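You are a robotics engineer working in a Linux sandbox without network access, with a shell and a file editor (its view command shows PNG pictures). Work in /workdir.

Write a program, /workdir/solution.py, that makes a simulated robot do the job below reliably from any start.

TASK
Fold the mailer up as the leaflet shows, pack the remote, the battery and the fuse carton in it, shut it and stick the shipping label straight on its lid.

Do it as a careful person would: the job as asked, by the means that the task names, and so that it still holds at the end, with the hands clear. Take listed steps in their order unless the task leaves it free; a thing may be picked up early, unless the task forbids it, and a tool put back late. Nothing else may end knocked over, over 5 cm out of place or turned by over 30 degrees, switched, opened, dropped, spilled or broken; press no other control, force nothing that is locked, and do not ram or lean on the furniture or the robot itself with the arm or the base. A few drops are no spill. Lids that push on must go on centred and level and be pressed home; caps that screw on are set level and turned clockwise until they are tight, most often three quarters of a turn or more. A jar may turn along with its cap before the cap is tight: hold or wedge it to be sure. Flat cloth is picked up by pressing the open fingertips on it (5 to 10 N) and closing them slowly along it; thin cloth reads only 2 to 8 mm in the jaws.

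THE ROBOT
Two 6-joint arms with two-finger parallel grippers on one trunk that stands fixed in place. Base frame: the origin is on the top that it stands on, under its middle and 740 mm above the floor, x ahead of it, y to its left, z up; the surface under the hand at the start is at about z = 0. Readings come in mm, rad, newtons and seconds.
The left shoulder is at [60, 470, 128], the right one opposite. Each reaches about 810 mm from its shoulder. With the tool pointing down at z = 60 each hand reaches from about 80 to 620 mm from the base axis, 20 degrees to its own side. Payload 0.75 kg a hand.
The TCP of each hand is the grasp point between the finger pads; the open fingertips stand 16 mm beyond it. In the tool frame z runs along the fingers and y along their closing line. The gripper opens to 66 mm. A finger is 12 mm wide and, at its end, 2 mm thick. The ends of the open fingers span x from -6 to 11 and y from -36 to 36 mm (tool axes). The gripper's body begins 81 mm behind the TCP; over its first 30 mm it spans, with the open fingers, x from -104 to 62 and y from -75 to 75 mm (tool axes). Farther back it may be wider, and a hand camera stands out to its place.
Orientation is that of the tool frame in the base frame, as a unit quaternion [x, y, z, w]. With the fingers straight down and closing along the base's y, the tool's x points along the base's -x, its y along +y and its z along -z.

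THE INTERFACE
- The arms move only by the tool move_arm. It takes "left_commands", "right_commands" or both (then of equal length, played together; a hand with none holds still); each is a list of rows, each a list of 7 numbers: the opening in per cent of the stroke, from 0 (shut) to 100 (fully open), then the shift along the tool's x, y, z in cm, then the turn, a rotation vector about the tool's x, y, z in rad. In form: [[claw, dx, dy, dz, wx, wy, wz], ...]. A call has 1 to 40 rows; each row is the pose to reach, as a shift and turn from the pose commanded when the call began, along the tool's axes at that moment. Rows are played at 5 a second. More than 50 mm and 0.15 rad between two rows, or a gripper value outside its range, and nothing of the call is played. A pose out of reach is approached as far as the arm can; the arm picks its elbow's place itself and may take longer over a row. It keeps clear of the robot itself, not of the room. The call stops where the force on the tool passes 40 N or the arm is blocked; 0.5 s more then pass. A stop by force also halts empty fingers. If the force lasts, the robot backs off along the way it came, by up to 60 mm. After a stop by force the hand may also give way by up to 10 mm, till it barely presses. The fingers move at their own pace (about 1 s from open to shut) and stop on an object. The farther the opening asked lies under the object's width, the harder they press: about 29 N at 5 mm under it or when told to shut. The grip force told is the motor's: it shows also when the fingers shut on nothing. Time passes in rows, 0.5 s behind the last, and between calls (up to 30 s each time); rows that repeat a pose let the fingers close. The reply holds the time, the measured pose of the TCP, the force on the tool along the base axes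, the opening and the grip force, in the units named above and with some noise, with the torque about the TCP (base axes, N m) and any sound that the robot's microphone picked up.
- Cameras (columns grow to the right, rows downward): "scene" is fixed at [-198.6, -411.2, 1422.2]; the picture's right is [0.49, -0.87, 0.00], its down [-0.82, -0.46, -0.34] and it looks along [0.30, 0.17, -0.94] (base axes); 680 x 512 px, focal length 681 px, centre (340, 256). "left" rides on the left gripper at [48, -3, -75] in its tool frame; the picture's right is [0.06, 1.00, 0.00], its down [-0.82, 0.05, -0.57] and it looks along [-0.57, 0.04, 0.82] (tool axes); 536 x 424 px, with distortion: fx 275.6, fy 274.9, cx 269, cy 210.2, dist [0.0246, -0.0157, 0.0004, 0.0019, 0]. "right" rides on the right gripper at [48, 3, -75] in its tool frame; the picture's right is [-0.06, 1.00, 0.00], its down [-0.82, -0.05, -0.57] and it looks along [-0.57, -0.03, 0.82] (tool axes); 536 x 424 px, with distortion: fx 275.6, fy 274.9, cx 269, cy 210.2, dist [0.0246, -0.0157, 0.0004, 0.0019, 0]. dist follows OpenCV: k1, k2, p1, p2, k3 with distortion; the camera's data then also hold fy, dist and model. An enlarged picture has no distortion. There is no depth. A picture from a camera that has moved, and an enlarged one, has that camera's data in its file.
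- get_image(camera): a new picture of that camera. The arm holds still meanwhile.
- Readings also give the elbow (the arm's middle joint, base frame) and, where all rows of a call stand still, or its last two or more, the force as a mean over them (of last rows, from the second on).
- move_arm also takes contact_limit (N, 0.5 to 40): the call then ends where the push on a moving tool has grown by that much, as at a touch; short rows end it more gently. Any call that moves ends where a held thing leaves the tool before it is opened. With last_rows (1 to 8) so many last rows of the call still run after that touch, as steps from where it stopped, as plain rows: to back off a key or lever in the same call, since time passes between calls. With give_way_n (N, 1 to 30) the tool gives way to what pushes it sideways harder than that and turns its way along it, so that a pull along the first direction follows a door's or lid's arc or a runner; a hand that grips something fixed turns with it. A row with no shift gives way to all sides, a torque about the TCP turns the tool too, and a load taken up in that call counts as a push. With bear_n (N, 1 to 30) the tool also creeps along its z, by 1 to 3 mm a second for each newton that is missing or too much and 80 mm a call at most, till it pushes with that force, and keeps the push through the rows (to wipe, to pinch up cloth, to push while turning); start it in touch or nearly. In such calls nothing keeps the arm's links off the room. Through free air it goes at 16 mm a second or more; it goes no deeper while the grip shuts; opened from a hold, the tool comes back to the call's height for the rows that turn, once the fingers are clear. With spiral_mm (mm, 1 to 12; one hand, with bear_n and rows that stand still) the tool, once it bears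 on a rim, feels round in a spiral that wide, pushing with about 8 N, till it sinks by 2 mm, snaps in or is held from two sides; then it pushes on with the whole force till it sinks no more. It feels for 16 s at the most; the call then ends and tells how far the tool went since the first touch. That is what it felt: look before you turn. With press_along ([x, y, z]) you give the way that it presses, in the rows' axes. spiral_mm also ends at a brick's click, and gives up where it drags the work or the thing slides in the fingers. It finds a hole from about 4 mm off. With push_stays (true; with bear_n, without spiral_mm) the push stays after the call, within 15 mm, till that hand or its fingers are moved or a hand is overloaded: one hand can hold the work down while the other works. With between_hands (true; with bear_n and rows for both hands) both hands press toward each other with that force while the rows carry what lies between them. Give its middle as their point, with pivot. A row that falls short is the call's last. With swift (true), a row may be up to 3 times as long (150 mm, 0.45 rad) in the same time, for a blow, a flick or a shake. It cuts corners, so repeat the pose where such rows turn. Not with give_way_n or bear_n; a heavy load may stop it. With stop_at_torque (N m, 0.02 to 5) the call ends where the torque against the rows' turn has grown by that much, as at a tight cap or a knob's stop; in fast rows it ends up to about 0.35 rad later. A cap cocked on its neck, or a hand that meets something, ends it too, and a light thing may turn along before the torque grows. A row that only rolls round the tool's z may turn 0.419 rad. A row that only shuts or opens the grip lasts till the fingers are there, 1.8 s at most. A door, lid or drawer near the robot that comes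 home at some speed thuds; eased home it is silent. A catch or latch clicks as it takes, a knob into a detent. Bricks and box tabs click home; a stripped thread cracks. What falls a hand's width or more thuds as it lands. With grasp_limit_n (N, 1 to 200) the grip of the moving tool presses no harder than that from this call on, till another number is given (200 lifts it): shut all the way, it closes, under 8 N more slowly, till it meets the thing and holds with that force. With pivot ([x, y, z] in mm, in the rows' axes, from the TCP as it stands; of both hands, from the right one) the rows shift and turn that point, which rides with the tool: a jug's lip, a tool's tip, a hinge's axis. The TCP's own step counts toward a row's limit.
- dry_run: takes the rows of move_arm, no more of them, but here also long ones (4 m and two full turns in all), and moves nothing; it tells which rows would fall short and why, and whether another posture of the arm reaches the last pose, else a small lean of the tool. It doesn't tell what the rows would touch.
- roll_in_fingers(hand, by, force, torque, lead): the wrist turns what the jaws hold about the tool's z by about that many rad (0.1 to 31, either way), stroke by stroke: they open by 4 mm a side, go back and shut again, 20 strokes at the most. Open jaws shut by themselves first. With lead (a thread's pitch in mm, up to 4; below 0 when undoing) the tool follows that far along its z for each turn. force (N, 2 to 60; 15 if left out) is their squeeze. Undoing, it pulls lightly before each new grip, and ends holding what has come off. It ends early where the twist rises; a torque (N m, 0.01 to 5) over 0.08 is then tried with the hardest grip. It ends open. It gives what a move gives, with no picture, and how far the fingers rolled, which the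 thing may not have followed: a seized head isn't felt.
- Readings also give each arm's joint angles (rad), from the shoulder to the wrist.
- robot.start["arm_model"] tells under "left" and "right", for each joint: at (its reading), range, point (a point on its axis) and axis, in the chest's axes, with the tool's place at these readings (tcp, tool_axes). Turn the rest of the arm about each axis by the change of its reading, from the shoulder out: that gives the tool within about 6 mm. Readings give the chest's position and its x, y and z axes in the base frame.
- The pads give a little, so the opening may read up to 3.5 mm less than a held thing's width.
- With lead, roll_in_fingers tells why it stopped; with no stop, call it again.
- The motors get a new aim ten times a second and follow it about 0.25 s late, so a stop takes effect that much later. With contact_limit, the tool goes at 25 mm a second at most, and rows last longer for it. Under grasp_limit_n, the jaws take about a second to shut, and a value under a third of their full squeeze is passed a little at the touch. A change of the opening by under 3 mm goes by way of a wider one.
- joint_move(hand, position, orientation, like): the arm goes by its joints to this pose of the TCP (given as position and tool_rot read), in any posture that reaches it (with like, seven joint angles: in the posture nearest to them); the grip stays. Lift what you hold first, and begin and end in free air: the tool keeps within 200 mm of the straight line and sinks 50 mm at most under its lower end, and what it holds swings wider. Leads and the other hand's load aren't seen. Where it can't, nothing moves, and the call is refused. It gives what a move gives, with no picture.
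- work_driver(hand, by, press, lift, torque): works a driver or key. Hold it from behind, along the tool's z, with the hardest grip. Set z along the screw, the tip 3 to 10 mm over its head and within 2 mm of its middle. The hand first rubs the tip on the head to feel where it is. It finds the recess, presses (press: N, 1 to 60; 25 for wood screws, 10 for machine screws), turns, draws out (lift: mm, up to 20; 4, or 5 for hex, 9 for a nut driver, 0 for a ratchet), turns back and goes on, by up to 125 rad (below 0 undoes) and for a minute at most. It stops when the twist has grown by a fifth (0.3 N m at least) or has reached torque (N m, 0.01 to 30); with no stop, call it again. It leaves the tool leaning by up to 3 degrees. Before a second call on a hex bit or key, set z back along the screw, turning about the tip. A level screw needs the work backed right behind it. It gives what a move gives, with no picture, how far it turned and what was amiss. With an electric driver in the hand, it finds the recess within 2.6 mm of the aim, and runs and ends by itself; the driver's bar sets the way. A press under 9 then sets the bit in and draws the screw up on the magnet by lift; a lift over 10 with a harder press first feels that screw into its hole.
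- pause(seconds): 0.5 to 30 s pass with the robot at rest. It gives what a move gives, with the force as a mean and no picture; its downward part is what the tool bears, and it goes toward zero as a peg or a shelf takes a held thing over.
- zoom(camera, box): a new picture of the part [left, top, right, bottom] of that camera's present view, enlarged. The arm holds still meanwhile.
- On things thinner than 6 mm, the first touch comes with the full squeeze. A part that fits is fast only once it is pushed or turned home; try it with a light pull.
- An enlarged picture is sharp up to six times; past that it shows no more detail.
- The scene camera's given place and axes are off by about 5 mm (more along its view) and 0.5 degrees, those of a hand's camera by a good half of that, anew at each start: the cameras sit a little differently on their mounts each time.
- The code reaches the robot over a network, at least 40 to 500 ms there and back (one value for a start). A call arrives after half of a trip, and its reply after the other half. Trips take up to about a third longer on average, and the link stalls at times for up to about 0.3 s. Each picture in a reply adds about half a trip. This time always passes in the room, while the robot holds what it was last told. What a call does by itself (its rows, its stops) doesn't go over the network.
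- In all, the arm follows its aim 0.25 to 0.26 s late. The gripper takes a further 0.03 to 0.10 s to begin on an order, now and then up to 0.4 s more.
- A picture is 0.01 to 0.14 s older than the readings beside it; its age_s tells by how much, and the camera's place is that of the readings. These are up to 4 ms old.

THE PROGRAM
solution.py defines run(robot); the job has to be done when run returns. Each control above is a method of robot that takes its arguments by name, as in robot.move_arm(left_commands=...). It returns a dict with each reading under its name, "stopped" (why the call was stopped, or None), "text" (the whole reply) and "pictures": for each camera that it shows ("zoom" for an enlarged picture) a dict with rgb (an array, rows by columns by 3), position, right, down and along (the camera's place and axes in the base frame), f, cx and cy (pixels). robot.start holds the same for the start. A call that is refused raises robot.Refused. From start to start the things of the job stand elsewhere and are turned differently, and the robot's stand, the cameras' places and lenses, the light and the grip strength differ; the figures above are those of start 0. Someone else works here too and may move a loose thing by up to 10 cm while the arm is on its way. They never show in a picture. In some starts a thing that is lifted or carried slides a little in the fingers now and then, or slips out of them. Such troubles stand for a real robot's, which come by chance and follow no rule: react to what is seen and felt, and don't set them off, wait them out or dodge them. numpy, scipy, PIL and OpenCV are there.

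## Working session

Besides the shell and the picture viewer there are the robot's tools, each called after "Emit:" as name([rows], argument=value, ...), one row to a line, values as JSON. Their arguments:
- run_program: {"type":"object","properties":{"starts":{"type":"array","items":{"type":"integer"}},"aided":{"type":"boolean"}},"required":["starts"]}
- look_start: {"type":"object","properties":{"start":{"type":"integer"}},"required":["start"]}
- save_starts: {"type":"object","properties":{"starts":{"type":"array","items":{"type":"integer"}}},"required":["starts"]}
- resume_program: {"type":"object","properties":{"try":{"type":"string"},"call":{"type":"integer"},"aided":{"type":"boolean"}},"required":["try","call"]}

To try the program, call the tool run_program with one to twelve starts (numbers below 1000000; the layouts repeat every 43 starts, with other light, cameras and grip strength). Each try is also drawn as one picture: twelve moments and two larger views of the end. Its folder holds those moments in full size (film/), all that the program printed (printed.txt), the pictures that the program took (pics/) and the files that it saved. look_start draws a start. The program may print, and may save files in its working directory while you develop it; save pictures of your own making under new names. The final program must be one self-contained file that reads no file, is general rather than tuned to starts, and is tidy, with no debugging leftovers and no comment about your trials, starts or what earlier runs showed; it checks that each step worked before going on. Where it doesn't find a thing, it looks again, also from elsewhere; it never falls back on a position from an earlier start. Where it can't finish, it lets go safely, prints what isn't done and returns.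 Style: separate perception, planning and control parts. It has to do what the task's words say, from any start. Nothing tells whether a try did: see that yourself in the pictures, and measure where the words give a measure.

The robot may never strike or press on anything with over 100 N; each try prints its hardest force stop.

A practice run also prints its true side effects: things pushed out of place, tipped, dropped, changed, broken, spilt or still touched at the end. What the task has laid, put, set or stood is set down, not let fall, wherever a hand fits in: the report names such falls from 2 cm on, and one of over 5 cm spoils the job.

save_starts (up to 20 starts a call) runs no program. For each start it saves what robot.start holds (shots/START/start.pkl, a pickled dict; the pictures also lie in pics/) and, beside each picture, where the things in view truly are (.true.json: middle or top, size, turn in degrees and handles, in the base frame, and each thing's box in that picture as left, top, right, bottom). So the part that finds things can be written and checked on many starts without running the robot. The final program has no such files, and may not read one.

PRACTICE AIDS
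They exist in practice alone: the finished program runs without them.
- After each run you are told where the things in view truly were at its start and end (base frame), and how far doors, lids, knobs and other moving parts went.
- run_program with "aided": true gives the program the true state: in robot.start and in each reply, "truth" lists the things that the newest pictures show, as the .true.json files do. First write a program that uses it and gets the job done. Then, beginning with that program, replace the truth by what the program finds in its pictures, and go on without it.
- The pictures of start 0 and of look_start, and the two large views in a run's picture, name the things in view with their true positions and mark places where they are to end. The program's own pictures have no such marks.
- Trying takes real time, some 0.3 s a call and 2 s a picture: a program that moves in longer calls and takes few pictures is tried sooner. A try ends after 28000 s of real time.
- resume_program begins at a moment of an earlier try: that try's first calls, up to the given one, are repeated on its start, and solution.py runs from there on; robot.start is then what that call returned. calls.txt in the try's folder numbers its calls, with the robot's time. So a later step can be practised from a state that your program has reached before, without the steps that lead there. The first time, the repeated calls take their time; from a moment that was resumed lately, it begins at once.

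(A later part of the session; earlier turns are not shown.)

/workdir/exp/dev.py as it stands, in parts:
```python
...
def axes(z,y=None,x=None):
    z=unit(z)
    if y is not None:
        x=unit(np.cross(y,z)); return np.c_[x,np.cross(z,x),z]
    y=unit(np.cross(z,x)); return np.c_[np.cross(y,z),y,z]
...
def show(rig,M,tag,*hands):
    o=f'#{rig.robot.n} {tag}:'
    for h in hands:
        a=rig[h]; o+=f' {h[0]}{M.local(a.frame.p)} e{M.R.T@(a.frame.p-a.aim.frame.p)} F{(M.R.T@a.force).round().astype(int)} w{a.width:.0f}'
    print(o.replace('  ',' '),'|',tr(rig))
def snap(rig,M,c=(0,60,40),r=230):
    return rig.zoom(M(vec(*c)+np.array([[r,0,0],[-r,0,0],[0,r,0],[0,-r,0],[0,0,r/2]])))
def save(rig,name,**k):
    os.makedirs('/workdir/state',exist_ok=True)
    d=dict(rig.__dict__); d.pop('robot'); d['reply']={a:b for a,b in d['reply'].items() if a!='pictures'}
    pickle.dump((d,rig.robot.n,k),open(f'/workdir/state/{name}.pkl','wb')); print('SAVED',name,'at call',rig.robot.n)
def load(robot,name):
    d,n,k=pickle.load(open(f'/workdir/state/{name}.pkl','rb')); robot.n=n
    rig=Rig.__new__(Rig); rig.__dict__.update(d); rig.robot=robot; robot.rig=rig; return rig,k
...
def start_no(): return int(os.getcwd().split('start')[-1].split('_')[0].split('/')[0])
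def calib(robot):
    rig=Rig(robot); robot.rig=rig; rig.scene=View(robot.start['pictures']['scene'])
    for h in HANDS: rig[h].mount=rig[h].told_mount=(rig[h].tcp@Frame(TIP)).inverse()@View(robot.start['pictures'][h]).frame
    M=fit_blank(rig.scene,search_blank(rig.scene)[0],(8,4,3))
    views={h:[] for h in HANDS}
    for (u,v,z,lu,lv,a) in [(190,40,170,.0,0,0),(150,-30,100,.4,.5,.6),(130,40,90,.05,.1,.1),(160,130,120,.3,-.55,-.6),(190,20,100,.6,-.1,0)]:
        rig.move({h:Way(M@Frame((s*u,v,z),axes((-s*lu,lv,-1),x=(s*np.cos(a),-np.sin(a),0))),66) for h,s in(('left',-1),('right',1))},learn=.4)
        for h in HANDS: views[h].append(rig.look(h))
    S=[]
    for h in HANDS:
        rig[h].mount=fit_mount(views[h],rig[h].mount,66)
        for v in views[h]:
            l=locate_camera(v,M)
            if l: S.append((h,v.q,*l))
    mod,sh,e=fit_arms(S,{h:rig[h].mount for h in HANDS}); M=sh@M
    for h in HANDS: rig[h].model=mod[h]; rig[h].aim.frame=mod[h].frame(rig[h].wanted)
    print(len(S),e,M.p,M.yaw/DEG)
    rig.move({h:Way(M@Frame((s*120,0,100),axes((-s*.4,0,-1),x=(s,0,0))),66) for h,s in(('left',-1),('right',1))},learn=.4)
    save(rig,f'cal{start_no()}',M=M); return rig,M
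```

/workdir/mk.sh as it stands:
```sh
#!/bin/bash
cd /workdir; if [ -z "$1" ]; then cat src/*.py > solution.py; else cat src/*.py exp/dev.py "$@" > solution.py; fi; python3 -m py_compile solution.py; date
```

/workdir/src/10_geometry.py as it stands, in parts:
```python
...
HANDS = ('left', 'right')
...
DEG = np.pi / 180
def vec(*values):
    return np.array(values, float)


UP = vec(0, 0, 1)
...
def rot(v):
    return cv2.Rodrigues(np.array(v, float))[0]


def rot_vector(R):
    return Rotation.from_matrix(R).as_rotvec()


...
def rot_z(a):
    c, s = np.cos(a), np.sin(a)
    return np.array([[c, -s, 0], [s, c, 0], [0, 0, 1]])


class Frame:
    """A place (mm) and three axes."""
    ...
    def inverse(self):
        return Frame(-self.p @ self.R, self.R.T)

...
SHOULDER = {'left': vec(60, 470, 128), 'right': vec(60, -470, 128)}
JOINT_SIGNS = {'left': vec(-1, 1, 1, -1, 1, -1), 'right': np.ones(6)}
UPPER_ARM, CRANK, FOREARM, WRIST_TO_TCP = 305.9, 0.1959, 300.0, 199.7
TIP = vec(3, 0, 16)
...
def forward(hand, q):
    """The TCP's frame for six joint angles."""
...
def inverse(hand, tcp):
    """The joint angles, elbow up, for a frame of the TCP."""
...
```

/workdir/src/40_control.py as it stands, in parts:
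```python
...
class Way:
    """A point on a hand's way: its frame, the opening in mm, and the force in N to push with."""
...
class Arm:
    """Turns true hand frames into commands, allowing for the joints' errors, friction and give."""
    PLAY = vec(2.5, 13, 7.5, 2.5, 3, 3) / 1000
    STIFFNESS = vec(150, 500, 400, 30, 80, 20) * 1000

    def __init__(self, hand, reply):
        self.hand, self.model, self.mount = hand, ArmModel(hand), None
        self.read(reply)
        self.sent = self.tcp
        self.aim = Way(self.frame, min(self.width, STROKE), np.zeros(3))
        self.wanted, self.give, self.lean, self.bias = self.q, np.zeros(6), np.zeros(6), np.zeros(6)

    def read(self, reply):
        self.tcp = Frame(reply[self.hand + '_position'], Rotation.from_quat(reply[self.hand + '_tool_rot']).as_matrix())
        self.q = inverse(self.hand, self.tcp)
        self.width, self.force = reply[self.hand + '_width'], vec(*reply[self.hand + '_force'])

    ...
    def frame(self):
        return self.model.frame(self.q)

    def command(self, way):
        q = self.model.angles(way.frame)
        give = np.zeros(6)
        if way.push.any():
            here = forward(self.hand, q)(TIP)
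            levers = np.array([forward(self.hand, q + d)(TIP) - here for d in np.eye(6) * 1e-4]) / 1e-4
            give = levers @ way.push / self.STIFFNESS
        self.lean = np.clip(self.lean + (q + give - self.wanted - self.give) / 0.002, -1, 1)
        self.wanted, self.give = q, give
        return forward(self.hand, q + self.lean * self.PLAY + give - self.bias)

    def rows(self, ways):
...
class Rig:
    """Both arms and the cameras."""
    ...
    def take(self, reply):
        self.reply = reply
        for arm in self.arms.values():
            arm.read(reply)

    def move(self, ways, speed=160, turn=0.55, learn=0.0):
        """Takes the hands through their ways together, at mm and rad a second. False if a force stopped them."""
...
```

```bash
cd /workdir; cat > tools/fitk.py <<'E'
import sys,glob,pickle
exec(open('src/10_geometry.py').read())
np.set_printoptions(precision=2,suppress=True,linewidth=200)
D=[]
for f in sys.argv[1:]:
    for n,r,c in pickle.load(open(f,'rb')):
        if r['stopped']: continue
        for h in HANDS:
            cmd,wanted,lean,bias,push,moved=c[h]
            if not moved: continue
            T=Frame(r[h+'_position'],Rotation.from_quat(r[h+'_tool_rot']).as_matrix()); q=inverse(h,T)
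            F0=forward(h,q); J=[]
            for d in np.eye(6)*1e-5:
                F=forward(h,q+d); J.append(np.r_[(F.p-F0.p)/1000,rot_vector(F.R@F0.R.T)]/1e-5)
            tau=np.array(J)@np.r_[r[h+'_force'],r[h+'_moment']]
            D.append((f,h,(cmd-q)*1000,-tau,lean,q,push.any()))
import itertools
for f in sys.argv[1:]:
  for h in HANDS:
    d=[x for x in D if x[1]==h and x[0]==f]
    E=np.array([x[2] for x in d]);T=np.array([x[3] for x in d])
    print(f,h,len(d))
    for j in range(6):
        A=np.c_[E[:,j],np.ones(len(E))]; c=np.linalg.lstsq(A,T[:,j],rcond=None)[0]
        print('  j',j,'k',round(c[0]*1000,1),'off',round(-c[1]/c[0],2),'res',round(np.std(A@c-T[:,j]),3),'range',E[:,j].min().round(1),E[:,j].max().round(1))
for x in D:
    if x[0]==sys.argv[1] and x[1]=='right': print(x[2].round(1),x[3],x[4].round(1),x[6])
E
python3 tools/fitk.py runs/009_start65/log.pkl runs/009_start22/log.pkl; pip list 2>/dev/null | head -30
```

```text
runs/009_start65/log.pkl left 12
  j 0 k 3.2 off 46.8 res 0.474 range -11.3 4.7
  j 1 k 81.6 off -11.71 res 2.331 range -29.9 24.5
  j 2 k 195.3 off -0.57 res 1.711 range -18.0 26.4
  j 3 k 0.8 off -91.85 res 0.268 range -15.2 6.4
  j 4 k 61.6 off -9.14 res 1.251 range -16.6 12.7
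  j 5 k 2.5 off -2.87 res 0.033 range -9.7 16.0
runs/009_start65/log.pkl right 24
  j 0 k 53.8 off 0.3 res 0.389 range -3.0 25.1
  j 1 k 47.7 off -5.57 res 1.695 range -26.1 34.2
  j 2 k 181.2 off -3.32 res 1.52 range -36.8 13.8
  j 3 k 5.2 off -13.79 res 0.321 range -19.1 25.9
  j 4 k -81.4 off -5.64 res 0.977 range -17.6 11.7
  j 5 k -0.6 off -19.65 res 0.078 range -18.9 22.8
runs/009_start22/log.pkl left 11
  j 0 k -7.6 off 6.32 res 0.384 range -6.6 3.1
  j 1 k 109.8 off -3.44 res 1.932 range -21.2 29.0
  j 2 k 236.6 off -1.18 res 1.062 range -15.7 21.8
  j 3 k 7.0 off -17.47 res 0.292 range -13.7 -0.5
  j 4 k 68.9 off -0.99 res 1.078 range -7.4 15.0
  j 5 k 3.4 off 0.21 res 0.032 range -3.6 19.1
runs/009_start22/log.pkl right 22
  j 0 k 56.8 off 3.32 res 0.291 range -6.3 15.6
  j 1 k 55.1 off -1.77 res 1.245 range -21.5 29.3
  j 2 k 144.0 off -2.67 res 1.935 range -26.5 11.0
  j 3 k 4.0 off -14.23 res 0.306 range -65.2 17.7
  j 4 k -35.6 off -9.07 res 0.824 range -11.6 9.6
  j 5 k 0.7 off 13.82 res 0.026 range -21.8 61.1
[ -1.  -16.7   3.5  -2.2  -0.8  -7.3] [-0.06  0.19  2.39 -0.04  1.67 -0.02] [-1. -1.  1.  1. -1. -1.] False
[ -1.3 -11.4  13.7  -1.7 -16.    0.8] [ 0.21 -0.17  1.76  0.23  0.88 -0.05] [ 1.  -0.7  1.  -1.  -1.   1. ] False
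[ -2.4  26.9 -20.6   0.9   6.8  -6.1] [-0.13 -1.14 -2.84 -0.08 -1.58  0.03] [-1.  1. -1.  1.  1. -1.] False
[  0.5  20.6 -21.3  -1.3  10.6  -3.4] [-1.13 -1.19 -2.59  0.27 -2.19 -0.01] [-1.  1. -1.  1.  1. -1.] False
[ 11.9 -18.2  13.2 -10.3 -17.6  17.6] [ 0.24 -0.02  2.03 -0.32  1.15  0.05] [ 1. -1.  1.  1. -1.  1.] False
[  9.1  21.6 -17.4 -13.7   4.9  17.9] [-0.18 -0.85 -2.24  0.19 -1.14 -0.01] [ 1.  1. -1. -1.  1.  1.] False
[ 1.7 20.5 -9.9 10.  -0.7 -4.1] [ 0.15 -0.96 -2.79  0.13 -1.38 -0.  ] [ 1.  1. -1.  1.  1.  1.] False
[-0.6 22.9  3.3  6.9 -3.9 -6.1] [0.56 0.74 0.96 0.22 0.28 0.04] [ 1.   1.   1.   1.  -1.   0.4] False
[-3.  30.   8.1  2.   4.6 -7.1] [-0.22  7.35  5.83 -0.2   0.55 -0.07] [ 1.   1.   1.  -0.8  0.1  0.1] True
[ 0.6 28.3 -5.9  3.5 -2.  -2.4] [ 0.23  2.67 -1.29  0.01 -1.64 -0.02] [ 1.  1. -1. -1.  1.  1.] True
[ -0.7  31.1 -12.4   7.4   9.   -7.9] [ 0.16  2.46 -0.8   0.02 -1.54  0.07] [ 1.  1. -1. -1.  1.  1.] True
[  2.6  30.2 -11.4   3.    6.3  -1.6] [ 0.15  2.8  -0.86 -0.05 -1.9   0.03] [ 1.  1. -1. -1.  1.  1.] True
[  3.1  33.7 -16.1   3.3   8.   -2.9] [-0.02  2.74 -1.06 -0.08 -2.17  0.03] [ 1.  1. -1. -1.  1.  1.] True
[  3.   32.7 -13.7   5.9   3.8  -1.6] [ 0.14  2.36 -1.21 -0.04 -2.27  0.06] [ 1.  1. -1. -1.  1.  1.] True
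[  3.3  34.2 -15.5   5.5   5.  -10.8] [ 0.6   2.08 -1.27  0.13 -2.32  0.  ] [ 1.  1. -1. -1.  1. -1.] True
[ -1.5 -26.1 -16.7  -1.6  11.7 -12.3] [-0.34 -1.17 -0.75 -0.29  0.15 -0.01] [-0.3 -1.  -1.  -1.   1.  -1. ] False
[-2.6 -9.9  4.6 -2.5 -1.4 12.3] [-0.01 -0.4   1.46 -0.19  0.31  0.02] [-1. -1.  1.  1. -1. -1.] False
[ 20.6  22.2 -17.9  20.2  -6.2  -9.4] [ 0.94  2.87 -7.22  1.09 -0.11 -0.08] [ 1.  1. -1. -1. -1.  1.] False
[ 25.1   2.4 -36.8  -3.3  -4.5   7.1] [ 1.94  1.81 -7.57  0.9  -0.58 -0.34] [ 1. -1. -1. -1. -1.  1.] False
[ -0.   20.5  13.8  25.9   7.9 -18.9] [ 0.2   1.22  1.57 -0.19 -0.03  0.02] [-1.  1.  1.  1.  1. -1.] False
[  1.4  27.5 -20.3  -6.9   6.8   3.6] [ 0.36 -0.07 -2.36  0.29 -0.35 -0.01] [ 1.  1. -1. -1. -1.  1.] False
[ -2.5  24.2   1.2 -19.1   5.4  22.8] [-0.08  0.75  0.9  -0.09 -0.06  0.03] [-1.  1.  1.  1.  1. -1.] False
[  3.6  21.9 -15.3  -4.    4.2   6.5] [-0.41  0.18 -1.9   0.17 -0.5  -0.04] [ 1.  1. -1. -1. -1.  1.] False
[ 2.1 24.7  7.2 13.   3.7 -2.7] [ 0.23  0.93  1.17 -0.14  0.05  0.02] [-1.  1.  1.  1.  1. -1.] False
```

```bash
cd /workdir; python3 - <<'E'
import pickle
exec(open('src/10_geometry.py').read())
np.set_printoptions(precision=1,suppress=True,linewidth=200)
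L=pickle.load(open('runs/009_start22/log.pkl','rb'))
print(L[8][1])
for n,r,c in L:
    h='right'
    cmd,wanted,lean,bias,push,moved=c[h]
    if not moved: continue
    T=Frame(r[h+'_position'],Rotation.from_quat(r[h+'_tool_rot']).as_matrix()); q=inverse(h,T)
    qr=vec(*r[h+'_joint angles'])*JOINT_SIGNS[h] if h+'_joint angles' in r else vec(*r[h+'_joints'])*JOINT_SIGNS[h]
    print(n,(q*1000).round(),'cmd-q',(cmd-q)*1000,'qr-q',(qr-q)*1000,'F',r[h+'_force'],r[h+'_moment'])
E
```

```text
{'stopped': None, 'time_s': 21.3, 'left_position': [237.7, 106.3, 13.2], 'left_tool_rot': [0.022, 0.986, -0.165, 0.013], 'left_force': [1.0, -1.6, 6.0], 'left_moment': [-0.17, -0.03, 0.03], 'left_width': 0.1, 'left_gripper_force': 23.4, 'left_joint angles': [1.044, 0.23, 0.0, 2.093, 0.295, 0.541, 0.764], 'left_elbow': [125.2, 363.1, 407.0], 'right_position': [289.4, -70.2, 125.6], 'right_tool_rot': [-0.679, 0.702, 0.148, 0.155], 'right_force': [-2.6, -3.8, -0.6], 'right_moment': [0.04, 0.02, -0.01], 'right_width': 66.1, 'right_gripper_force': 0.0, 'right_joint angles': [0.951, 0.166, 0.0, 1.77, 0.305, 0.86, -0.747], 'right_elbow': [124.0, -380.7, 418.2], "left joints allow a turn about the tool's z of": [3.84, -2.269], 'chest position': [-0.1, 0.2, 128.0], 'chest axes': [[1.0, 0.0, 0.0], [0.0, 1.0, 0.0], [0.0, 0.0, 1.0]], 'truth': [{'name': 'mailer', 'centre': [288.0, 51.0, 2.0], 'size': [196.0, 118.0, 3.0], 'yaw': -89.0, 'tilt': 0, 'foot_top_z': [0.0, 3.0]}, {'name': 'remote', 'centre': [536.0, 276.0, 8.0], 'size': [48.0, 100.0, 16.0], 'yaw': 75.0, 'tilt': 0, 'foot_top_z': [0.0, 17.0]}, {'name': 'mailer inside', 'top': [292.0, 51.0, 3.0], 'size': [152.0, 91.0], 'yaw': -89.0}, {'name': 'battery', 'centre': [314.0, 396.0, 8.0], 'size': [40.0, 66.0, 16.0], 'yaw': -126.0, 'tilt': 0, 'foot_top_z':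 [0.0, 16.0]}, {'name': 'fuse carton', 'centre': [160.0, 280.0, 8.0], 'size': [42.0, 60.0, 16.0], 'yaw': -49.0, 'tilt': 0, 'foot_top_z': [0.0, 16.0]}, {'name': 'shipping label', 'centre': [275.0, -359.0, 75.0], 'size': [58.0, 80.0, 0.0], 'yaw': -71.0, 'tilt': 0, 'foot_top_z': [75.0, 76.0]}, {'name': 'mailer front wall', 'centre': [194.0, 49.0, 2.0], 'moves': 'turns', 'axis': [-0.02, 1.0, 0.0], 'pivot': [229.0, 50.0, 2.0], 'now': 0.0, 'shut_open': [90.0, 0.0]}, {'name': 'mailer left front ear', 'centre': [193.0, 171.0, 2.0], 'handles': [[196.0, 191.0, 2.0]], 'moves': 'turns', 'axis': [1.0, 0.02, 0.0], 'pivot': [191.0, 144.0, 2.0], 'now': 0.0, 'shut_open': [90.0, 0.0]}, {'name': 'mailer left outer wall', 'centre': [286.0, 185.0, 2.0], 'moves': 'turns', 'axis': [1.0, 0.02, 0.0], 'pivot': [287.0, 149.0, 2.0], 'now': 0.0, 'shut_open': [90.0, 0.0]}, {'name': 'mailer right outer wall', 'centre': [291.0, -83.0, 2.0], 'moves': 'turns', 'axis': [-1.0, -0.02, 0.0], 'pivot': [290.0, -47.0, 2.0], 'now': -0.0, 'shut_open': [90.0, 0.0]}, {'name': 'mailer left wall top', 'centre': [285.0, 224.0, 2.0], 'moves': 'turns', 'axis': [1.0, 0.02, 0.0], 'pivot': [285.0, 220.0, 2.0], 'now': -0.0, 'shut_open': [90.0, 0.0]}, {'name': 'mailer right wall top', 'centre': [292.0, -122.0, 2.0], 'moves': 'turns', 'axis': [-1.0, -0.02, 0.0], 'pivot': [292.0, -118.0, 2.0], 'now': -0.0, 'shut_open': [90.0, 0.0]}, {'name': 'mailer right inner wall', 'centre': [292.0, -160.0, 2.0], 'handles': [[293.0, -187.0, 2.0]], 'moves': 'turns', 'axis': [-1.0, -0.02, 0.0], 'pivot': [292.0, -125.0, 2.0], 'now': -0.0, 'shut_open': [90.0, 0.0]}, {'name': 'mailer right front ear', 'centre': [198.0, -72.0, 2.0], 'handles': [[202.0, -93.0, 2.0]], 'moves': 'turns', 'axis': [-1.0, -0.02, 0.0], 'pivot': [195.0, -46.0, 2.0], 'now':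 -0.0, 'shut_open': [90.0, 0.0]}, {'name': 'mailer right back ear', 'centre': [384.0, -69.0, 2.0], 'handles': [[380.0, -89.0, 2.0]], 'moves': 'turns', 'axis': [-1.0, -0.02, 0.0], 'pivot': [385.0, -42.0, 2.0], 'now': -0.0, 'shut_open': [90.0, 0.0]}, {'name': 'mailer back wall', 'centre': [383.0, 53.0, 2.0], 'moves': 'turns', 'axis': [0.02, -1.0, 0.0], 'pivot': [347.0, 52.0, 2.0], 'now': -0.0, 'shut_open': [90.0, 0.0]}]}Traceback (most recent call last):
  File "<stdin>", line 11, in <module>
ValueError: operands could not be broadcast together with shapes (7,) (6,) 
```

```bash
cd /workdir; python3 - <<'E'
import pickle
exec(open('src/10_geometry.py').read())
np.set_printoptions(precision=0,suppress=True,linewidth=200)
L=pickle.load(open('runs/009_start22/log.pkl','rb'))
for n,r,c in L:
    h='right'
    cmd,wanted,lean,bias,push,moved=c[h]
    if not moved: continue
    T=Frame(r[h+'_position'],Rotation.from_quat(r[h+'_tool_rot']).as_matrix()); q=inverse(h,T)
    qr=vec(*r[h+'_joint angles'])[[0,1,3,4,5,6]]*JOINT_SIGNS[h]
    print(n,(q*1000).round(),'cmd-q',(cmd-q)*1000,'qr-q',(qr-q)*1000,'F',r[h+'_force'],r[h+'_moment'])
E
```

```text
1 [ 878.  278. 1355.    2. 1515. -712.] cmd-q [ -1. -21.   7.  -1.   0.  -6.] qr-q [-0.  0.  1.  1. -0.  0.] F [5.0, 5.5, 1.2] [0.03, -0.04, -0.04]
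4 [1187.   -5. 2083. -475.  603.  473.] cmd-q [  7. -11.  -2.   7.  -1.  -3.] qr-q [-0.  2. -3.  2.  4. -2.] F [3.5, 6.9, -0.3] [-0.14, 0.05, -0.1]
7 [ 985.  396. 1433.  -52. 1212. -497.] cmd-q [ -1.  19. -20.   2.  10.  -5.] qr-q [ 1.  0. -2. -2.  3.  1.] F [-5.0, -7.4, -0.6] [0.07, -0.06, -0.01]
10 [  594.   871.   606.   521.  1917. -1424.] cmd-q [-1.  1. 10. -2. -9. -4.] qr-q [-1. -2.  3. -1. -2. -2.] F [-4.4, -2.7, -0.6] [-0.06, 0.01, 0.02]
13 [  679.   106.  1928.   616.   931. -1225.] cmd-q [  5. -17.  10.  -3. -11.   7.] qr-q [-0. -0.  1. -2.  1. -0.] F [5.3, 3.9, -0.7] [-0.03, 0.07, 0.07]
16 [ 944.  162. 1779.  322.  859. -762.] cmd-q [  6.  24. -15.  -9.  -1.   8.] qr-q [ 0. -0. -1. -3.  1.  1.] F [-2.8, -4.9, -2.0] [0.02, -0.02, 0.0]
23 [1193.  244. 1924.  110.  767. 1158.] cmd-q [  1.  18.   4.  15.   1. -10.] qr-q [-1. -0. -1.  0.  1. -3.] F [0.2, 1.8, 2.1] [-0.07, 0.11, -0.01]
24 [1192.  278. 1934.  122.  735. 1137.] cmd-q [ 1. 16. 11. 13. -9. -7.] qr-q [-2.  0.  2.  4.  0. -6.] F [-1.4, -0.3, 4.7] [-0.21, 0.02, 0.01]
25 [1203.  294. 1908.  147.  750. 1143.] cmd-q [16. 17. -6. 16.  0.  3.] qr-q [ 1.  1. -0. -2.  0.  2.] F [-0.6, -7.5, 1.6] [0.08, 0.05, 0.01]
26 [1197.  291. 1892.  141.  753. 1145.] cmd-q [  3. -21.  -6.  -3.  -2.   6.] qr-q [-0. -0. -0.  0. -1. -4.] F [-1.0, 0.5, -3.2] [0.08, -0.03, -0.04]
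27 [1197.  278. 1880.  132.  776. 1151.] cmd-q [  5. -19.  -7.   3.  -1.   4.] qr-q [-0.  1.  0.  1.  1.  1.] F [-0.5, -1.3, -4.1] [0.12, -0.01, -0.03]
28 [1202.  275. 1865.  127.  795. 1160.] cmd-q [  5. -21.  -9.   4.   6.   0.] qr-q [ 1. -1.  1.  2. -1. -1.] F [-0.1, -0.4, -4.7] [0.11, -0.02, -0.03]
29 [1207.  273. 1843.  124.  823. 1167.] cmd-q [  4. -21.  -8.   4.   3.   0.] qr-q [ 1.  1. -2.  0.  3. -3.] F [0.8, -1.5, -4.2] [0.11, 0.0, -0.02]
30 [1211.  273. 1817.  118.  853. 1176.] cmd-q [ 4. -7. -7.  5. -1. -2.] qr-q [ 0. -1.  0.  1.  0. -1.] F [-1.1, -4.0, -2.6] [0.08, -0.05, -0.02]
31 [1216.  273. 1791.  112.  875. 1189.] cmd-q [  3.  14. -15.   6.   8.  -6.] qr-q [-0.  1.  0. -0.  1. -2.] F [-2.1, -7.0, 0.3] [0.14, -0.04, 0.0]
32 [1183.  209. 1933.  125.  808. 1138.] cmd-q [ -4. -18.   3.   4.  -1.  -5.] qr-q [-0. -0. -1.  1.  2.  0.] F [2.1, 6.1, -1.0] [-0.06, 0.05, 0.05]
33 [1042.  133. 2349. 1743.  338. -526.] cmd-q [ 14.  29. -26.  -2.  -3.  11.] qr-q [-0. -0. -0. -1. -1.  1.] F [-8.8, -30.4, 17.1] [-0.98, 0.42, 0.28]
34 [1049.  127. 2306. 1549.  325. -320.] cmd-q [  40.  -36.  -74. -144.   -8.  189.] qr-q [ 0. -1.  1.  1.  0. -1.] F [1.0, 2.2, 1.4] [-0.07, -0.1, -0.07]
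35 [1046.  138. 2346. 1723.  346. -500.] cmd-q [ -2.  14.   4.  18.  -0. -22.] qr-q [-1.  0.  0.  3.  1. -3.] F [-0.4, 1.8, 3.4] [-0.1, -0.07, -0.06]
36 [1114.  138. 2190. 1339.  307.  -30.] cmd-q [  2.   7. -26. -38.  -0.  31.] qr-q [-0. -0.  0.  1.  4. -1.] F [-2.2, -5.5, 0.7] [0.04, 0.09, 0.1]
37 [1051.  138. 2360. 1806.  351. -583.] cmd-q [ -6.  14. -11. -65.  -5.  61.] qr-q [ 0. -2.  1. -7.  2.  7.] F [0.9, 6.7, 8.1] [0.04, -0.15, -0.06]
38 [1137.  188. 2122. 1296.  293.   27.] cmd-q [  5.  11. -22. -19.  -2.  17.] qr-q [-1. -1. -0. -1.  2. -1.] F [-2.1, -5.8, 1.5] [0.02, 0.09, 0.07]
39 [1039.  143. 2344. 1746.  357. -527.] cmd-q [  5.   8.   6.  -5. -12.   6.] qr-q [-1. -0. -0. -9.  1.  7.] F [0.4, 2.2, 6.3] [0.01, 0.06, 0.08]
```

```bash
cd /workdir; cat > exp/e6.py <<'E'
def main(robot):
    rig=Rig(robot); rec=[]; rng=np.random.default_rng(start_no())
    def go(qs,tag):
        k={}
        for h in HANDS:
            a=rig[h]; o=a.sent.inverse(); rows=[]
            for q in qs:
                a.sent=forward(h,q*JOINT_SIGNS[h]); s=o@a.sent; rows.append([100.]+[float(x) for x in (*s.p/10,*rot_vector(s.R))])
            k[h+'_commands']=rows
        rig.take(robot.move_arm(**k))
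        for h in HANDS: rec.append((tag,h,np.array(qs)*JOINT_SIGNS[h],rig[h].q,vec(*rig.reply[h+'_joint angles'])[[0,1,3,4,5,6]]*JOINT_SIGNS[h],rig.reply[h+'_force'],rig.reply[h+'_moment']))
    def line(a,b,n): return [a+(b-a)*(i+1)/n for i in range(n)]
    q0=vec(.7,.1,1.6,.4,1.0,.3)
    for h in HANDS:
        rig.move({h:Way(forward(h,q0*JOINT_SIGNS[h])@Frame(TIP))})
    go([q0],'init')
    d=np.ones(6)*.04
    for n in (1,1,1,4,4,12):
        go(line(q0,q0-d,n),f'rep-{n}'); go(line(q0-d,q0,n),f'rep+{n}')
    go([q0]*3,'wait'); go([q0]*3,'wait')
    for i in list(range(-1,-13,-1))+list(range(-11,1)): go([q0+i*.005],f'step{i}')
    q=q0
    for i in range(24):
        while True:
            g=vec(rng.uniform(.45,.85),rng.uniform(-.3,.7),rng.uniform(.7,2.3),rng.uniform(-.9,.9),rng.uniform(.5,1.6),rng.uniform(-.5,.5))
            F=forward('right',g)
            if 130<F.p[2]<300 and F.p[1]<-110 and F.p[0]<400 and F.R[2,2]<-.5 and np.abs(g-q).max()<.7: break
        go(line(q,g,int(np.abs(g-q).sum()/.13)+1),'far'); q=g
        s=rng.choice([-1,1],6)*.05; go(line(q,q+s,4),'near'); q=q+s
    pickle.dump(rec,open('rec.pkl','wb'))
E
./mk.sh exp/e6.py
```

```text
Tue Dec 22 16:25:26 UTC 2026
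```

Emit:
run_program(starts=[22,65], aided=true)

```text
start 22: the program ran to its end; ended at 151 s after 89 calls; force stops 0; side effects: none; picture: runs/010_start22/film.png
truly, at the start (base frame, mm): mailer middle [288.0, 51.0, 2.0], turned -89.0 degrees; remote middle [536.0, 276.0, 8.0], turned 75.0 degrees; mailer inside top [292.0, 51.0, 3.0], turned -89.0 degrees; battery middle [314.0, 396.0, 8.0], turned -126.0 degrees; fuse carton middle [160.0, 280.0, 8.0], turned -49.0 degrees; shipping label middle [275.0, -359.0, 75.0], turned -71.0 degrees; mailer right back ear middle [384.0, -69.0, 2.0], turned to 0.0 degrees (shut 90.0, open 0.0); mailer right outer wall middle [291.0, -83.0, 2.0], turned to -0.0 degrees (shut 90.0, open 0.0); mailer right wall top middle [292.0, -122.0, 2.0], turned to 0.0 degrees (shut 90.0, open 0.0); mailer back wall middle [383.0, 53.0, 2.0], turned to -0.0 degrees (shut 90.0, open 0.0); mailer right inner wall middle [293.0, -160.0, 2.0], turned to 0.0 degrees (shut 90.0, open 0.0); mailer right lid wing middle [478.0, -59.0, 2.0], turned to 0.0 degrees (shut 90.0, open 0.0); mailer right front ear middle [198.0, -72.0, 2.0], turned to -0.0 degrees (shut 90.0, open 0.0); mailer lid middle [476.0, 55.0, 2.0], turned to -0.0 degrees (shut 90.0, open 0.0); mailer front wall middle [194.0, 49.0, 2.0], turned to 0.0 degrees (shut 90.0, open 0.0); mailer left inner wall middle [284.0, 262.0, 2.0], turned to 0.0 degrees (shut 90.0, open 0.0)
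truly, at the end (base frame, mm): mailer middle [288.0, 51.0, 2.0], turned -89.0 degrees; remote middle [536.0, 276.0, 8.0], turned 75.0 degrees; mailer inside top [292.0, 51.0, 3.0], turned -89.0 degrees; battery middle [314.0, 396.0, 8.0], turned -126.0 degrees; fuse carton middle [160.0, 280.0, 8.0], turned -49.0 degrees; shipping label middle [275.0, -359.0, 75.0], turned -71.0 degrees; mailer right inner wall middle [293.0, -160.0, 2.0], turned to 0.0 degrees (shut 90.0, open 0.0); mailer right wall top middle [292.0, -122.0, 2.0], turned to 0.0 degrees (shut 90.0, open 0.0); mailer left outer wall middle [286.0, 185.0, 2.0], turned to -0.0 degrees (shut 90.0, open 0.0); mailer right outer wall middle [291.0, -83.0, 2.0], turned to -0.0 degrees (shut 90.0, open 0.0); mailer left wall top middle [285.0, 224.0, 2.0], turned to 0.0 degrees (shut 90.0, open 0.0); mailer left back ear middle [379.0, 174.0, 2.0], turned to 0.0 degrees (shut 90.0, open 0.0); mailer left inner wall middle [284.0, 262.0, 2.0], turned to 0.0 degrees (shut 90.0, open 0.0); label feeder middle [315.0, -345.0, 38.0], turned -71.0 degrees; mailer right back ear middle [384.0, -69.0, 2.0], turned to 0.0 degrees (shut 90.0, open 0.0); mailer left front ear middle [193.0, 170.0, 2.0], turned to -0.0 degrees (shut 90.0, open 0.0)
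truly, parts that move: mailer right back ear turns from 90 (shut) to 0 (open) degrees: 0 at the start, 0 to 0 on the way, 0 at the end; mailer right outer wall turns from 90 (shut) to 0 (open) degrees: -0 at the start, -0 to -0 on the way, -0 at the end; mailer right wall top turns from 90 (shut) to 0 (open) degrees: 0 at the start, 0 to 0 on the way, 0 at the end; mailer back wall turns from 90 (shut) to 0 (open) degrees: -0 at the start, -0 to -0 on the way, -0 at the end; mailer right inner wall turns from 90 (shut) to 0 (open) degrees: 0 at the start, 0 to 0 on the way, 0 at the end; mailer right lid wing turns from 90 (shut) to 0 (open) degrees: 0 at the start, 0 to 0 on the way, 0 at the end; mailer right front ear turns from 90 (shut) to 0 (open) degrees: -0 at the start, -0 to -0 on the way, -0 at the end; mailer lid turns from 90 (shut) to 0 (open) degrees: -0 at the start, -0 to -0 on the way, -0 at the end
real 300 s

start 65: the program ran to its end; ended at 165 s after 89 calls; force stops 0; side effects: none; picture: runs/010_start65/film.png
truly, at the start (base frame, mm): mailer middle [288.0, 51.0, 2.0], turned -89.0 degrees; remote middle [536.0, 276.0, 8.0], turned 75.0 degrees; mailer inside top [292.0, 51.0, 3.0], turned -89.0 degrees; battery middle [314.0, 396.0, 8.0], turned -126.0 degrees; fuse carton middle [160.0, 280.0, 8.0], turned -49.0 degrees; shipping label middle [275.0, -359.0, 75.0], turned -71.0 degrees; mailer right back ear middle [384.0, -69.0, 2.0], turned to 0.0 degrees (shut 90.0, open 0.0); mailer right outer wall middle [291.0, -83.0, 2.0], turned to -0.0 degrees (shut 90.0, open 0.0); mailer back wall middle [383.0, 53.0, 2.0], turned to -0.0 degrees (shut 90.0, open 0.0); mailer right wall top middle [292.0,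 -122.0, 2.0], turned to 0.0 degrees (shut 90.0, open 0.0); mailer right lid wing middle [478.0, -59.0, 2.0], turned to 0.0 degrees (shut 90.0, open 0.0); mailer right inner wall middle [293.0, -160.0, 2.0], turned to 0.0 degrees (shut 90.0, open 0.0); mailer lid middle [476.0, 55.0, 2.0], turned to -0.0 degrees (shut 90.0, open 0.0); mailer right front ear middle [198.0, -72.0, 2.0], turned to -0.0 degrees (shut 90.0, open 0.0); mailer front wall middle [194.0, 49.0, 2.0], turned to 0.0 degrees (shut 90.0, open 0.0); mailer left back ear middle [379.0, 174.0, 2.0], turned to 0.0 degrees (shut 90.0, open 0.0)
truly, at the end (base frame, mm): mailer middle [288.0, 51.0, 2.0], turned -89.0 degrees; remote middle [536.0, 276.0, 8.0], turned 75.0 degrees; mailer inside top [292.0, 51.0, 3.0], turned -89.0 degrees; battery middle [314.0, 396.0, 8.0], turned -126.0 degrees; fuse carton middle [160.0, 280.0, 8.0], turned -49.0 degrees; shipping label middle [275.0, -359.0, 75.0], turned -71.0 degrees; mailer left front ear middle [193.0, 170.0, 2.0], turned to -0.0 degrees (shut 90.0, open 0.0); mailer right front ear middle [198.0, -72.0, 2.0], turned to -0.0 degrees (shut 90.0, open 0.0); mailer right inner wall middle [293.0, -160.0, 2.0], turned to 0.0 degrees (shut 90.0, open 0.0); mailer front wall middle [194.0, 49.0, 2.0], turned to 0.0 degrees (shut 90.0, open 0.0); mailer right wall top middle [292.0, -122.0, 2.0], turned to 0.0 degrees (shut 90.0, open 0.0); mailer left outer wall middle [286.0, 185.0, 2.0], turned to -0.0 degrees (shut 90.0, open 0.0); mailer right outer wall middle [291.0, -83.0, 2.0], turned to -0.0 degrees (shut 90.0, open 0.0); mailer left wall top middle [285.0, 224.0, 2.0], turned to 0.0 degrees (shut 90.0, open 0.0); mailer left inner wall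 middle [284.0, 262.0, 2.0], turned to 0.0 degrees (shut 90.0, open 0.0); mailer left back ear middle [379.0, 174.0, 2.0], turned to 0.0 degrees (shut 90.0, open 0.0)
truly, parts that move: mailer right back ear turns from 90 (shut) to 0 (open) degrees: 0 at the start, 0 to 0 on the way, 0 at the end; mailer right outer wall turns from 90 (shut) to 0 (open) degrees: -0 at the start, -0 to -0 on the way, -0 at the end; mailer back wall turns from 90 (shut) to 0 (open) degrees: -0 at the start, -0 to -0 on the way, -0 at the end; mailer right wall top turns from 90 (shut) to 0 (open) degrees: 0 at the start, 0 to 0 on the way, 0 at the end; mailer right lid wing turns from 90 (shut) to 0 (open) degrees: 0 at the start, 0 to 0 on the way, 0 at the end; mailer right inner wall turns from 90 (shut) to 0 (open) degrees: 0 at the start, 0 to 0 on the way, 0 at the end; mailer lid turns from 90 (shut) to 0 (open) degrees: -0 at the start, -0 to -0 on the way, -0 at the end; mailer right front ear turns from 90 (shut) to 0 (open) degrees: -0 at the start, -0 to -0 on the way, -0 at the end
real 327 s
```

```bash
cd /workdir; python3 - <<'E'
import pickle
exec(open('src/10_geometry.py').read())
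np.set_printoptions(precision=0,suppress=True,linewidth=200)
L=pickle.load(open('runs/010_start22/rec.pkl','rb'))
L2=pickle.load(open('runs/010_start65/rec.pkl','rb'))
f=lambda x:' '.join('%4.0f'%v for v in x)
for a,b,c in zip(L[1:80:2],L[0:80:2],L2[1:80:2]):
    print('%8s'%a[0],f((a[2][-1]-a[3])*1000),' |',f((b[2][-1]-b[3])*1000*JOINT_SIGNS['left']),' |',f((c[2][-1]-c[3])*1000))
E
```

```text
    init    5   -7    1   -2   -2    6  |   -1    2   -5    5   -5    0  |    2   -2  -10   -9    1    5
   rep-1    1  -33    1   -8   -8   -4  |   -0  -24  -15   -1  -11    0  |    7   -8  -21  -12  -10    6
   rep+1    9    8   15    1   -2    2  |    6   10   11    9   -0    5  |   15   32   -8   -7    4   16
   rep-1    5  -25   -4  -14  -14    4  |   -1  -33    1    2  -13   -3  |    9   -5  -27  -16  -12   12
   rep+1    3   15    7   -0    3    3  |   -0   -4   28   12   -7   -4  |   17   32   -9   -7    3   21
   rep-1   -1  -20  -11  -12   -8    1  |  -10  -41    9    7  -12  -14  |   10   -8  -30  -21   -2   19
   rep+1    3   16    8    2    0    3  |   -7   -7   35   16   -4  -18  |   12   22   -3  -12    8   18
   rep-4    1  -19   -9   -8  -13   -2  |   -4  -36    6    5  -16  -12  |    2  -12  -25  -15    3    6
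   rep+4    9   17    7   -2    1    8  |   -1    5   13   14   -1   -5  |    7   20    4   -4    0    2
   rep-4    3  -18  -10  -10   -4    2  |    0  -29   -7   -2  -10   -5  |    8  -14  -19  -19   -1   13
   rep+4    5   20    2   -1    5    6  |    3    8    8    5   -2    2  |    8   22   -2  -10    7   10
  rep-12    5  -19  -11  -12  -10    4  |   -5  -25  -10    6   -9  -12  |   -2  -16  -17   -7   -1   -2
  rep+12    8   17    4   -8    3    6  |    0    9    8   10    3   -6  |    5   23   -0   -5    6    7
    wait    6   16    5   -5    1    4  |   -0    9    8   12    2   -9  |    5   22   -0   -4    4    6
    wait    6   15    5   -7    0    5  |   -0    9    6   11    3   -6  |    5   22   -1   -5    3    6
  step-1    2   11   -1  -10   -5    3  |   -7    4    1   11   -4  -13  |    1   17   -8  -10   -4    4
  step-2    0    5   -6   -8   -4    4  |   -5   -3   -1    6   -7   -9  |    2   12  -11  -14   -1    0
  step-3    0    2  -12  -12    1    2  |   -2   -7   -2    1  -12   -4  |    4    7  -12  -15   -3    7
  step-4   -0   -4   -7   -7   -7   -3  |   -3  -12   -0    5  -15   -7  |    1    1   -7   -7   -9   -0
  step-5   -0   -9  -11   -5   -7   -2  |   -5  -16   -7    7   -4  -11  |    3   -3   -6   -8  -11    6
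  step-6    1  -14  -14   -8   -4    2  |   -3  -22   -7    4   -3   -4  |    4   -8   -9  -13   -8    2
  step-7   -2  -16  -14   -6   -3    1  |   -7  -26  -10    6   -3   -8  |    5  -12  -10  -13   -8    4
  step-8   -4  -15  -16   -6   -2   -4  |   -1  -27  -11    0   -4    3  |    1  -14  -13   -9    2    3
  step-9    3  -17  -15  -10   -6    5  |   -2  -29   -8    1   -8   -1  |    5  -15  -17  -15   -3    8
 step-10    2  -16  -15  -11   -6    1  |    0  -30   -3    0  -10    0  |    3  -13  -18   -9   -5    3
 step-11    2  -16  -17  -10   -4   -3  |   -3  -31   -2    4  -11   -5  |    5  -14  -16  -13   -6    7
 step-12   -2  -19  -11   -7   -8   -5  |   -2  -27   -4    2  -10   -5  |    6  -15  -17  -19   -6    6
 step-11    6  -12   -5   -7   -3    8  |   -2  -20    2   10   -1   -7  |    6  -10  -10  -10   -1    5
 step-10   11   -5   -3  -14    5   15  |    1  -13    4    3   -1   -2  |    7   -3   -6   -4   -5    3
  step-9    8   -1    1   -8    4    6  |    1   -8    2    6    3   -2  |    8    2   -5   -6    2    5
  step-8    7    5    2   -4    2    8  |   -1   -3    4   11    0  -10  |   10    7   -2   -8   -3   10
  step-7    8    9    0   -7    4    6  |   -0    2    7    8    2   -6  |    6   11    1   -6    1    4
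  step-6   10   14    3   -9   -3   13  |    0    7    5    8    3   -4  |    5   17   -1   -3    4    3
  step-5    7   19    2   -4    0    5  |    2    7    8    9   -2   -4  |    5   18    2   -5    1    2
  step-4    6   19    3   -6   -3    8  |    3    3    9    3   -7   -2  |    3   20    2   -2    1   -1
  step-3    8   16    3   -5   -4    6  |    4    7    8    5   -0    2  |    4   20    4    1   -1   -3
  step-2    7   16    6   -2   -2    8  |    4    9   11    4   -4    1  |    3   26   -2   -3    3    2
  step-1    5   19    3    0    5    2  |    1   13    3    9   -2   -5  |    5   23   -0   -2   -0   -0
   step0    7   18    4   -4   -1   11  |    3   11    6   12   -2   -1  |    9   23    2   -6    3   10
     far    9   -8    4  -21   -1   10  |   -6  -18   15    4  -13  -18  |    6  -12    4  -22   -1   14
```

```bash
cd /workdir; cat > tools/fitp.py <<'E'
import pickle
exec(open('src/10_geometry.py').read())
np.set_printoptions(precision=1,suppress=True,linewidth=200)
f=lambda x:' '.join('%5.1f'%v for v in x)
def jac(h,q):
    F0=forward(h,q); return np.array([np.r_[(F.p-F0.p),100*rot_vector(F.R@F0.R.T)]/1e-2 for F in (forward(h,q+d) for d in np.eye(6)*1e-5)]).T
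def grav(h,q):
    def U(q):
        T=forward(h,q); w=T.p-T.R[:,2]*200; e=128+UPPER_ARM*np.cos(q[1]+CRANK)
        return (1.0*(w[2]+T.R[2,2]*90)+.8*(e+w[2])/2+.8*(128+(e-128)*.7))*9.81e-3
    return np.array([(U(q+d)-U(q))/1e-5 for d in np.eye(6)*1e-5])
for s in (22,65):
  L=pickle.load(open(f'runs/010_start{s}/rec.pkl','rb'))
  for h in HANDS:
    D=[x for x in L if x[1]==h]; A=[];B=[];tags=[]
    for p,x in zip(D,D[1:]):
        if x[0] not in('far','near'): continue
        c=x[2][-1]; lean=np.sign(c-p[2][-1]); 
        if np.abs(c-p[2][-1])[1:3].min()<.045: continue
        J=jac(h,c); g=grav(h,c)
        A.append(np.c_[J,J*lean,(J*g)[:,1:5],(J*np.abs(g)*lean)[:,1:5]]); B.append(J@(c-x[3])*1000); tags.append(x[0])
    for n in (12,16,20):
        a=np.vstack(A)[:,:n]; b=np.concatenate(B); w=np.linalg.lstsq(a,b,rcond=None)[0]; r=(a@w-b).reshape(-1,6)
        t=np.array(tags)
        print(s,h,'bias',f(w[:6]),'play',f(w[6:12]),'|',f(w[12:]),'res',r[t=='far'].std(0),r[t=='near'].std(0))
print(g)
E
python3 tools/fitp.py
```

```text
22 left bias   0.7  -5.3   1.8  -1.8  -3.0   2.4 play   3.2  14.9   9.4   3.7   4.2   3.8 |  res [1.  0.8 1.2 0.4 0.4 0.3] [0.9 0.6 1.1 0.4 0.4 0.2]
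22 left bias   0.8   8.2  -6.4  -0.7  -2.0   3.0 play   3.1  16.0   9.5   3.4   4.1   3.7 |   2.5  -2.0   7.9   9.2 res [0.9 0.8 0.9 0.3 0.3 0.3] [0.7 0.7 0.9 0.4 0.3 0.2]
22 left bias   0.8   8.3  -7.8  -0.9  -2.1   2.9 play   3.1   8.9   7.5   2.1   5.7   3.8 |   2.6  -2.3   6.3  10.1   1.3   0.5   4.4  -8.4 res [0.9 0.7 0.7 0.3 0.3 0.3] [0.7 0.6 0.8 0.3 0.3 0.2]
22 right bias   3.8   2.6  -1.6  -4.4  -3.0   2.8 play   3.2  16.3   9.3   2.4   3.2   3.0 |  res [0.7 0.8 1.2 0.5 0.5 0.3] [0.5 0.7 0.9 0.4 0.4 0.2]
22 right bias   3.7  10.6   9.3  -5.4  -2.9   2.4 play   3.2  16.8   9.3   2.1   3.3   2.9 |   1.4   2.7   6.9  -3.9 res [0.7 0.8 1.  0.4 0.4 0.3] [0.6 0.6 0.8 0.4 0.4 0.2]
22 right bias   3.7  11.1   6.7  -5.4  -3.0   2.5 play   3.2  10.8  14.8   2.1   3.6   3.2 |   1.6   2.1   6.7  -3.2   1.2  -1.3  -0.7  -1.4 res [0.7 0.8 0.9 0.4 0.4 0.3] [0.6 0.6 0.8 0.3 0.4 0.2]
65 left bias  -0.4  -5.6  -1.1  -0.1  -0.8   1.2 play   2.3  14.1   9.1   3.9   4.5   3.5 |  res [1.1 1.  0.9 0.3 0.3 0.2] [0.9 1.  1.1 0.3 0.4 0.2]
65 left bias  -0.4   5.2  20.6   1.6  -2.3   1.2 play   2.2  15.4   9.0   2.8   4.2   3.5 |   2.1   5.0  12.0  -2.2 res [1.  0.9 0.8 0.2 0.3 0.2] [0.7 0.9 0.7 0.2 0.3 0.3]
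65 left bias  -0.3   5.7  19.9   1.4  -2.4   1.3 play   2.2  10.6   6.9   4.2   4.9   3.5 |   2.4   4.8  12.8   0.4   1.0   0.5  -4.4  -5.5 res [1.  0.9 0.7 0.2 0.2 0.2] [0.7 0.9 0.7 0.2 0.3 0.3]
65 right bias   3.7   7.4  -6.8  -5.6   1.4   2.1 play   2.6  15.3   9.1   4.0   4.1   3.0 |  res [0.8 0.9 0.8 0.3 0.3 0.3] [1.  1.  1.  0.4 0.4 0.3]
65 right bias   3.6  16.6  17.4  -6.6   0.5   1.9 play   2.6  16.2   9.0   3.2   4.1   3.0 |   1.8   5.8   9.3  -6.4 res [0.7 0.8 0.8 0.3 0.4 0.3] [1.  0.8 0.7 0.3 0.4 0.2]
65 right bias   3.7  16.8  16.0  -6.7   0.6   2.0 play   2.6  12.2   5.0   3.3   2.6   3.0 |   1.9   5.4   9.1 -10.0   0.8   1.0  -0.3   9.7 res [0.7 0.8 0.8 0.2 0.4 0.3] [0.9 0.8 0.7 0.3 0.4 0.2]
[ 0.  -5.6 -3.5  0.6  0.3  0. ]
```

```bash
cd /workdir; python3 - <<'E'
import re
s=open('src/40_control.py').read()
s=s.replace("PLAY = vec(2.5, 13, 7.5, 2.5, 3, 3) / 1000","PLAY = vec(2.8, 16, 9.2, 3.3, 4, 3.3) / 1000")
s=s.replace("STIFFNESS = vec(150, 500, 400, 30, 80, 20) * 1000","STIFFNESS = vec(90, 350, 280, 90, 100, 50) * 1000")
s=s.replace("return forward(self.hand, q + self.lean * self.PLAY + give - self.bias)","""out = np.linalg.norm((way.frame((0, 0, -150)) - SHOULDER[self.hand])[:2])
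        sag = vec(0, (400 - out) * 3e-5, 0, 0, 0, 0)
        return forward(self.hand, q + self.lean * self.PLAY + give + sag - self.bias)""")
open('src/40_control.py','w').write(s)
E
cat >> exp/dev.py <<'E'
SIDE={'left':-1,'right':1}; L,R='left','right'
def H(M,s,p,out=10,fwd=0,roll=0,o=66,f=1,push=None):
    """mirrored for side s. p: tip of finger f (1 outer,-1 inner,0 middle). hand leans outward by out, toward +v by fwd; roll about own axis (ccw from above for right hand)"""
    Rm=rot(vec(-fwd,s*out,0)*DEG)@rot_z(s*roll*DEG)@axes(-UP,x=(0,-1,0))
    p=vec(s*p[0],p[1],p[2])+Rm[:,1]*s*f*o/2
    return Way(M@Frame(p,Rm),o,None if push is None else M.R@vec(s*push[0],push[1],push[2]))
def both(rig,fn,hands=HANDS,**k): return rig.move({h:fn(SIDE[h]) for h in hands},**k)
def cs(a): return np.cos(a*DEG),np.sin(a*DEG)
def qs(rig): print('    q',(rig[L].q*JOINT_SIGNS[L]/DEG).round(),(rig[R].q/DEG).round())
E
python3 - <<'E'
s=open('/workdir/exp/dev.py').read()
s=s.replace("rig.move({h:Way(M@Frame((s*120,0,100),axes((-s*.4,0,-1),x=(s,0,0))),66) for h,s in(('left',-1),('right',1))},learn=.4)","both(rig,lambda s:H(M,s,(160,-60,70)),learn=.4)")
open('/workdir/exp/dev.py','w').write(s)
E
cat > exp/e7.py <<'E'
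def main(robot):
    rig,M=calib(robot); var=(start_no()-22)//43; d=(4,7,10)[var]
    sh=lambda t:show(rig,M,t,L,R)
    both(rig,lambda s:H(M,s,(158,-90,10)),learn=.4)
    both(rig,lambda s:H(M,s,(156,-90,-1)),speed=40); sh('down')
    both(rig,lambda s:H(M,s,(149.6-d,-90,-1)),speed=30); sh('edge')
    arc=lambda s,a,r,off,t=10,o=66:H(M,s,(95+r*cs(a)[0]+off*cs(a)[1],-90,1.5+r*cs(a)[1]-off*cs(a)[0]),t,o=o)
    for A in ((5,10),(20,30),(40,50)):
        both(rig,lambda s:[arc(s,a,54.6-d,1.5) for a in A],speed=50); sh(f'lift{A[-1]}')
    both(rig,lambda s:[H(M,s,(160,-90,45)),H(M,s,(160,-90,8),25)]); sh('off')
    both(rig,lambda s:[H(M,s,(140,-90,4),25)]+[arc(s,a,40,1.5,25) for a in (30,50,70,90)],speed=80); sh('90')
    both(rig,lambda s:[arc(s,a,40,1.5,25) for a in (50,10)]); sh('back')
    both(rig,lambda s:[arc(s,a,40,1.5,25) for a in (50,90)]); sh('90'); rig.take(robot.pause(seconds=8))
    both(rig,lambda s:[arc(s,a,40,1.5,25) for a in (50,10)]); sh('back')
    for top in (130,170):
        both(rig,lambda s:[H(M,s,(150,-90,50),25),H(M,s,(150,-90,70),25,o=0),H(M,s,(150,-90,35),25,o=0)]+[arc(s,a,40,3,28,0) for a in range(70,top+1,20)],speed=100); sh(top); qs(rig)
        both(rig,lambda s:[arc(s,a,45,3,28,0) for a in range(top-30,40,-30)]+[H(M,s,(150,-90,40),25,o=0)]); sh('back')
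    snap(rig,M); save(rig,f'ears{start_no()}',M=M)
E
./mk.sh exp/e7.py
```

```text
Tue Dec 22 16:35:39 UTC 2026
```

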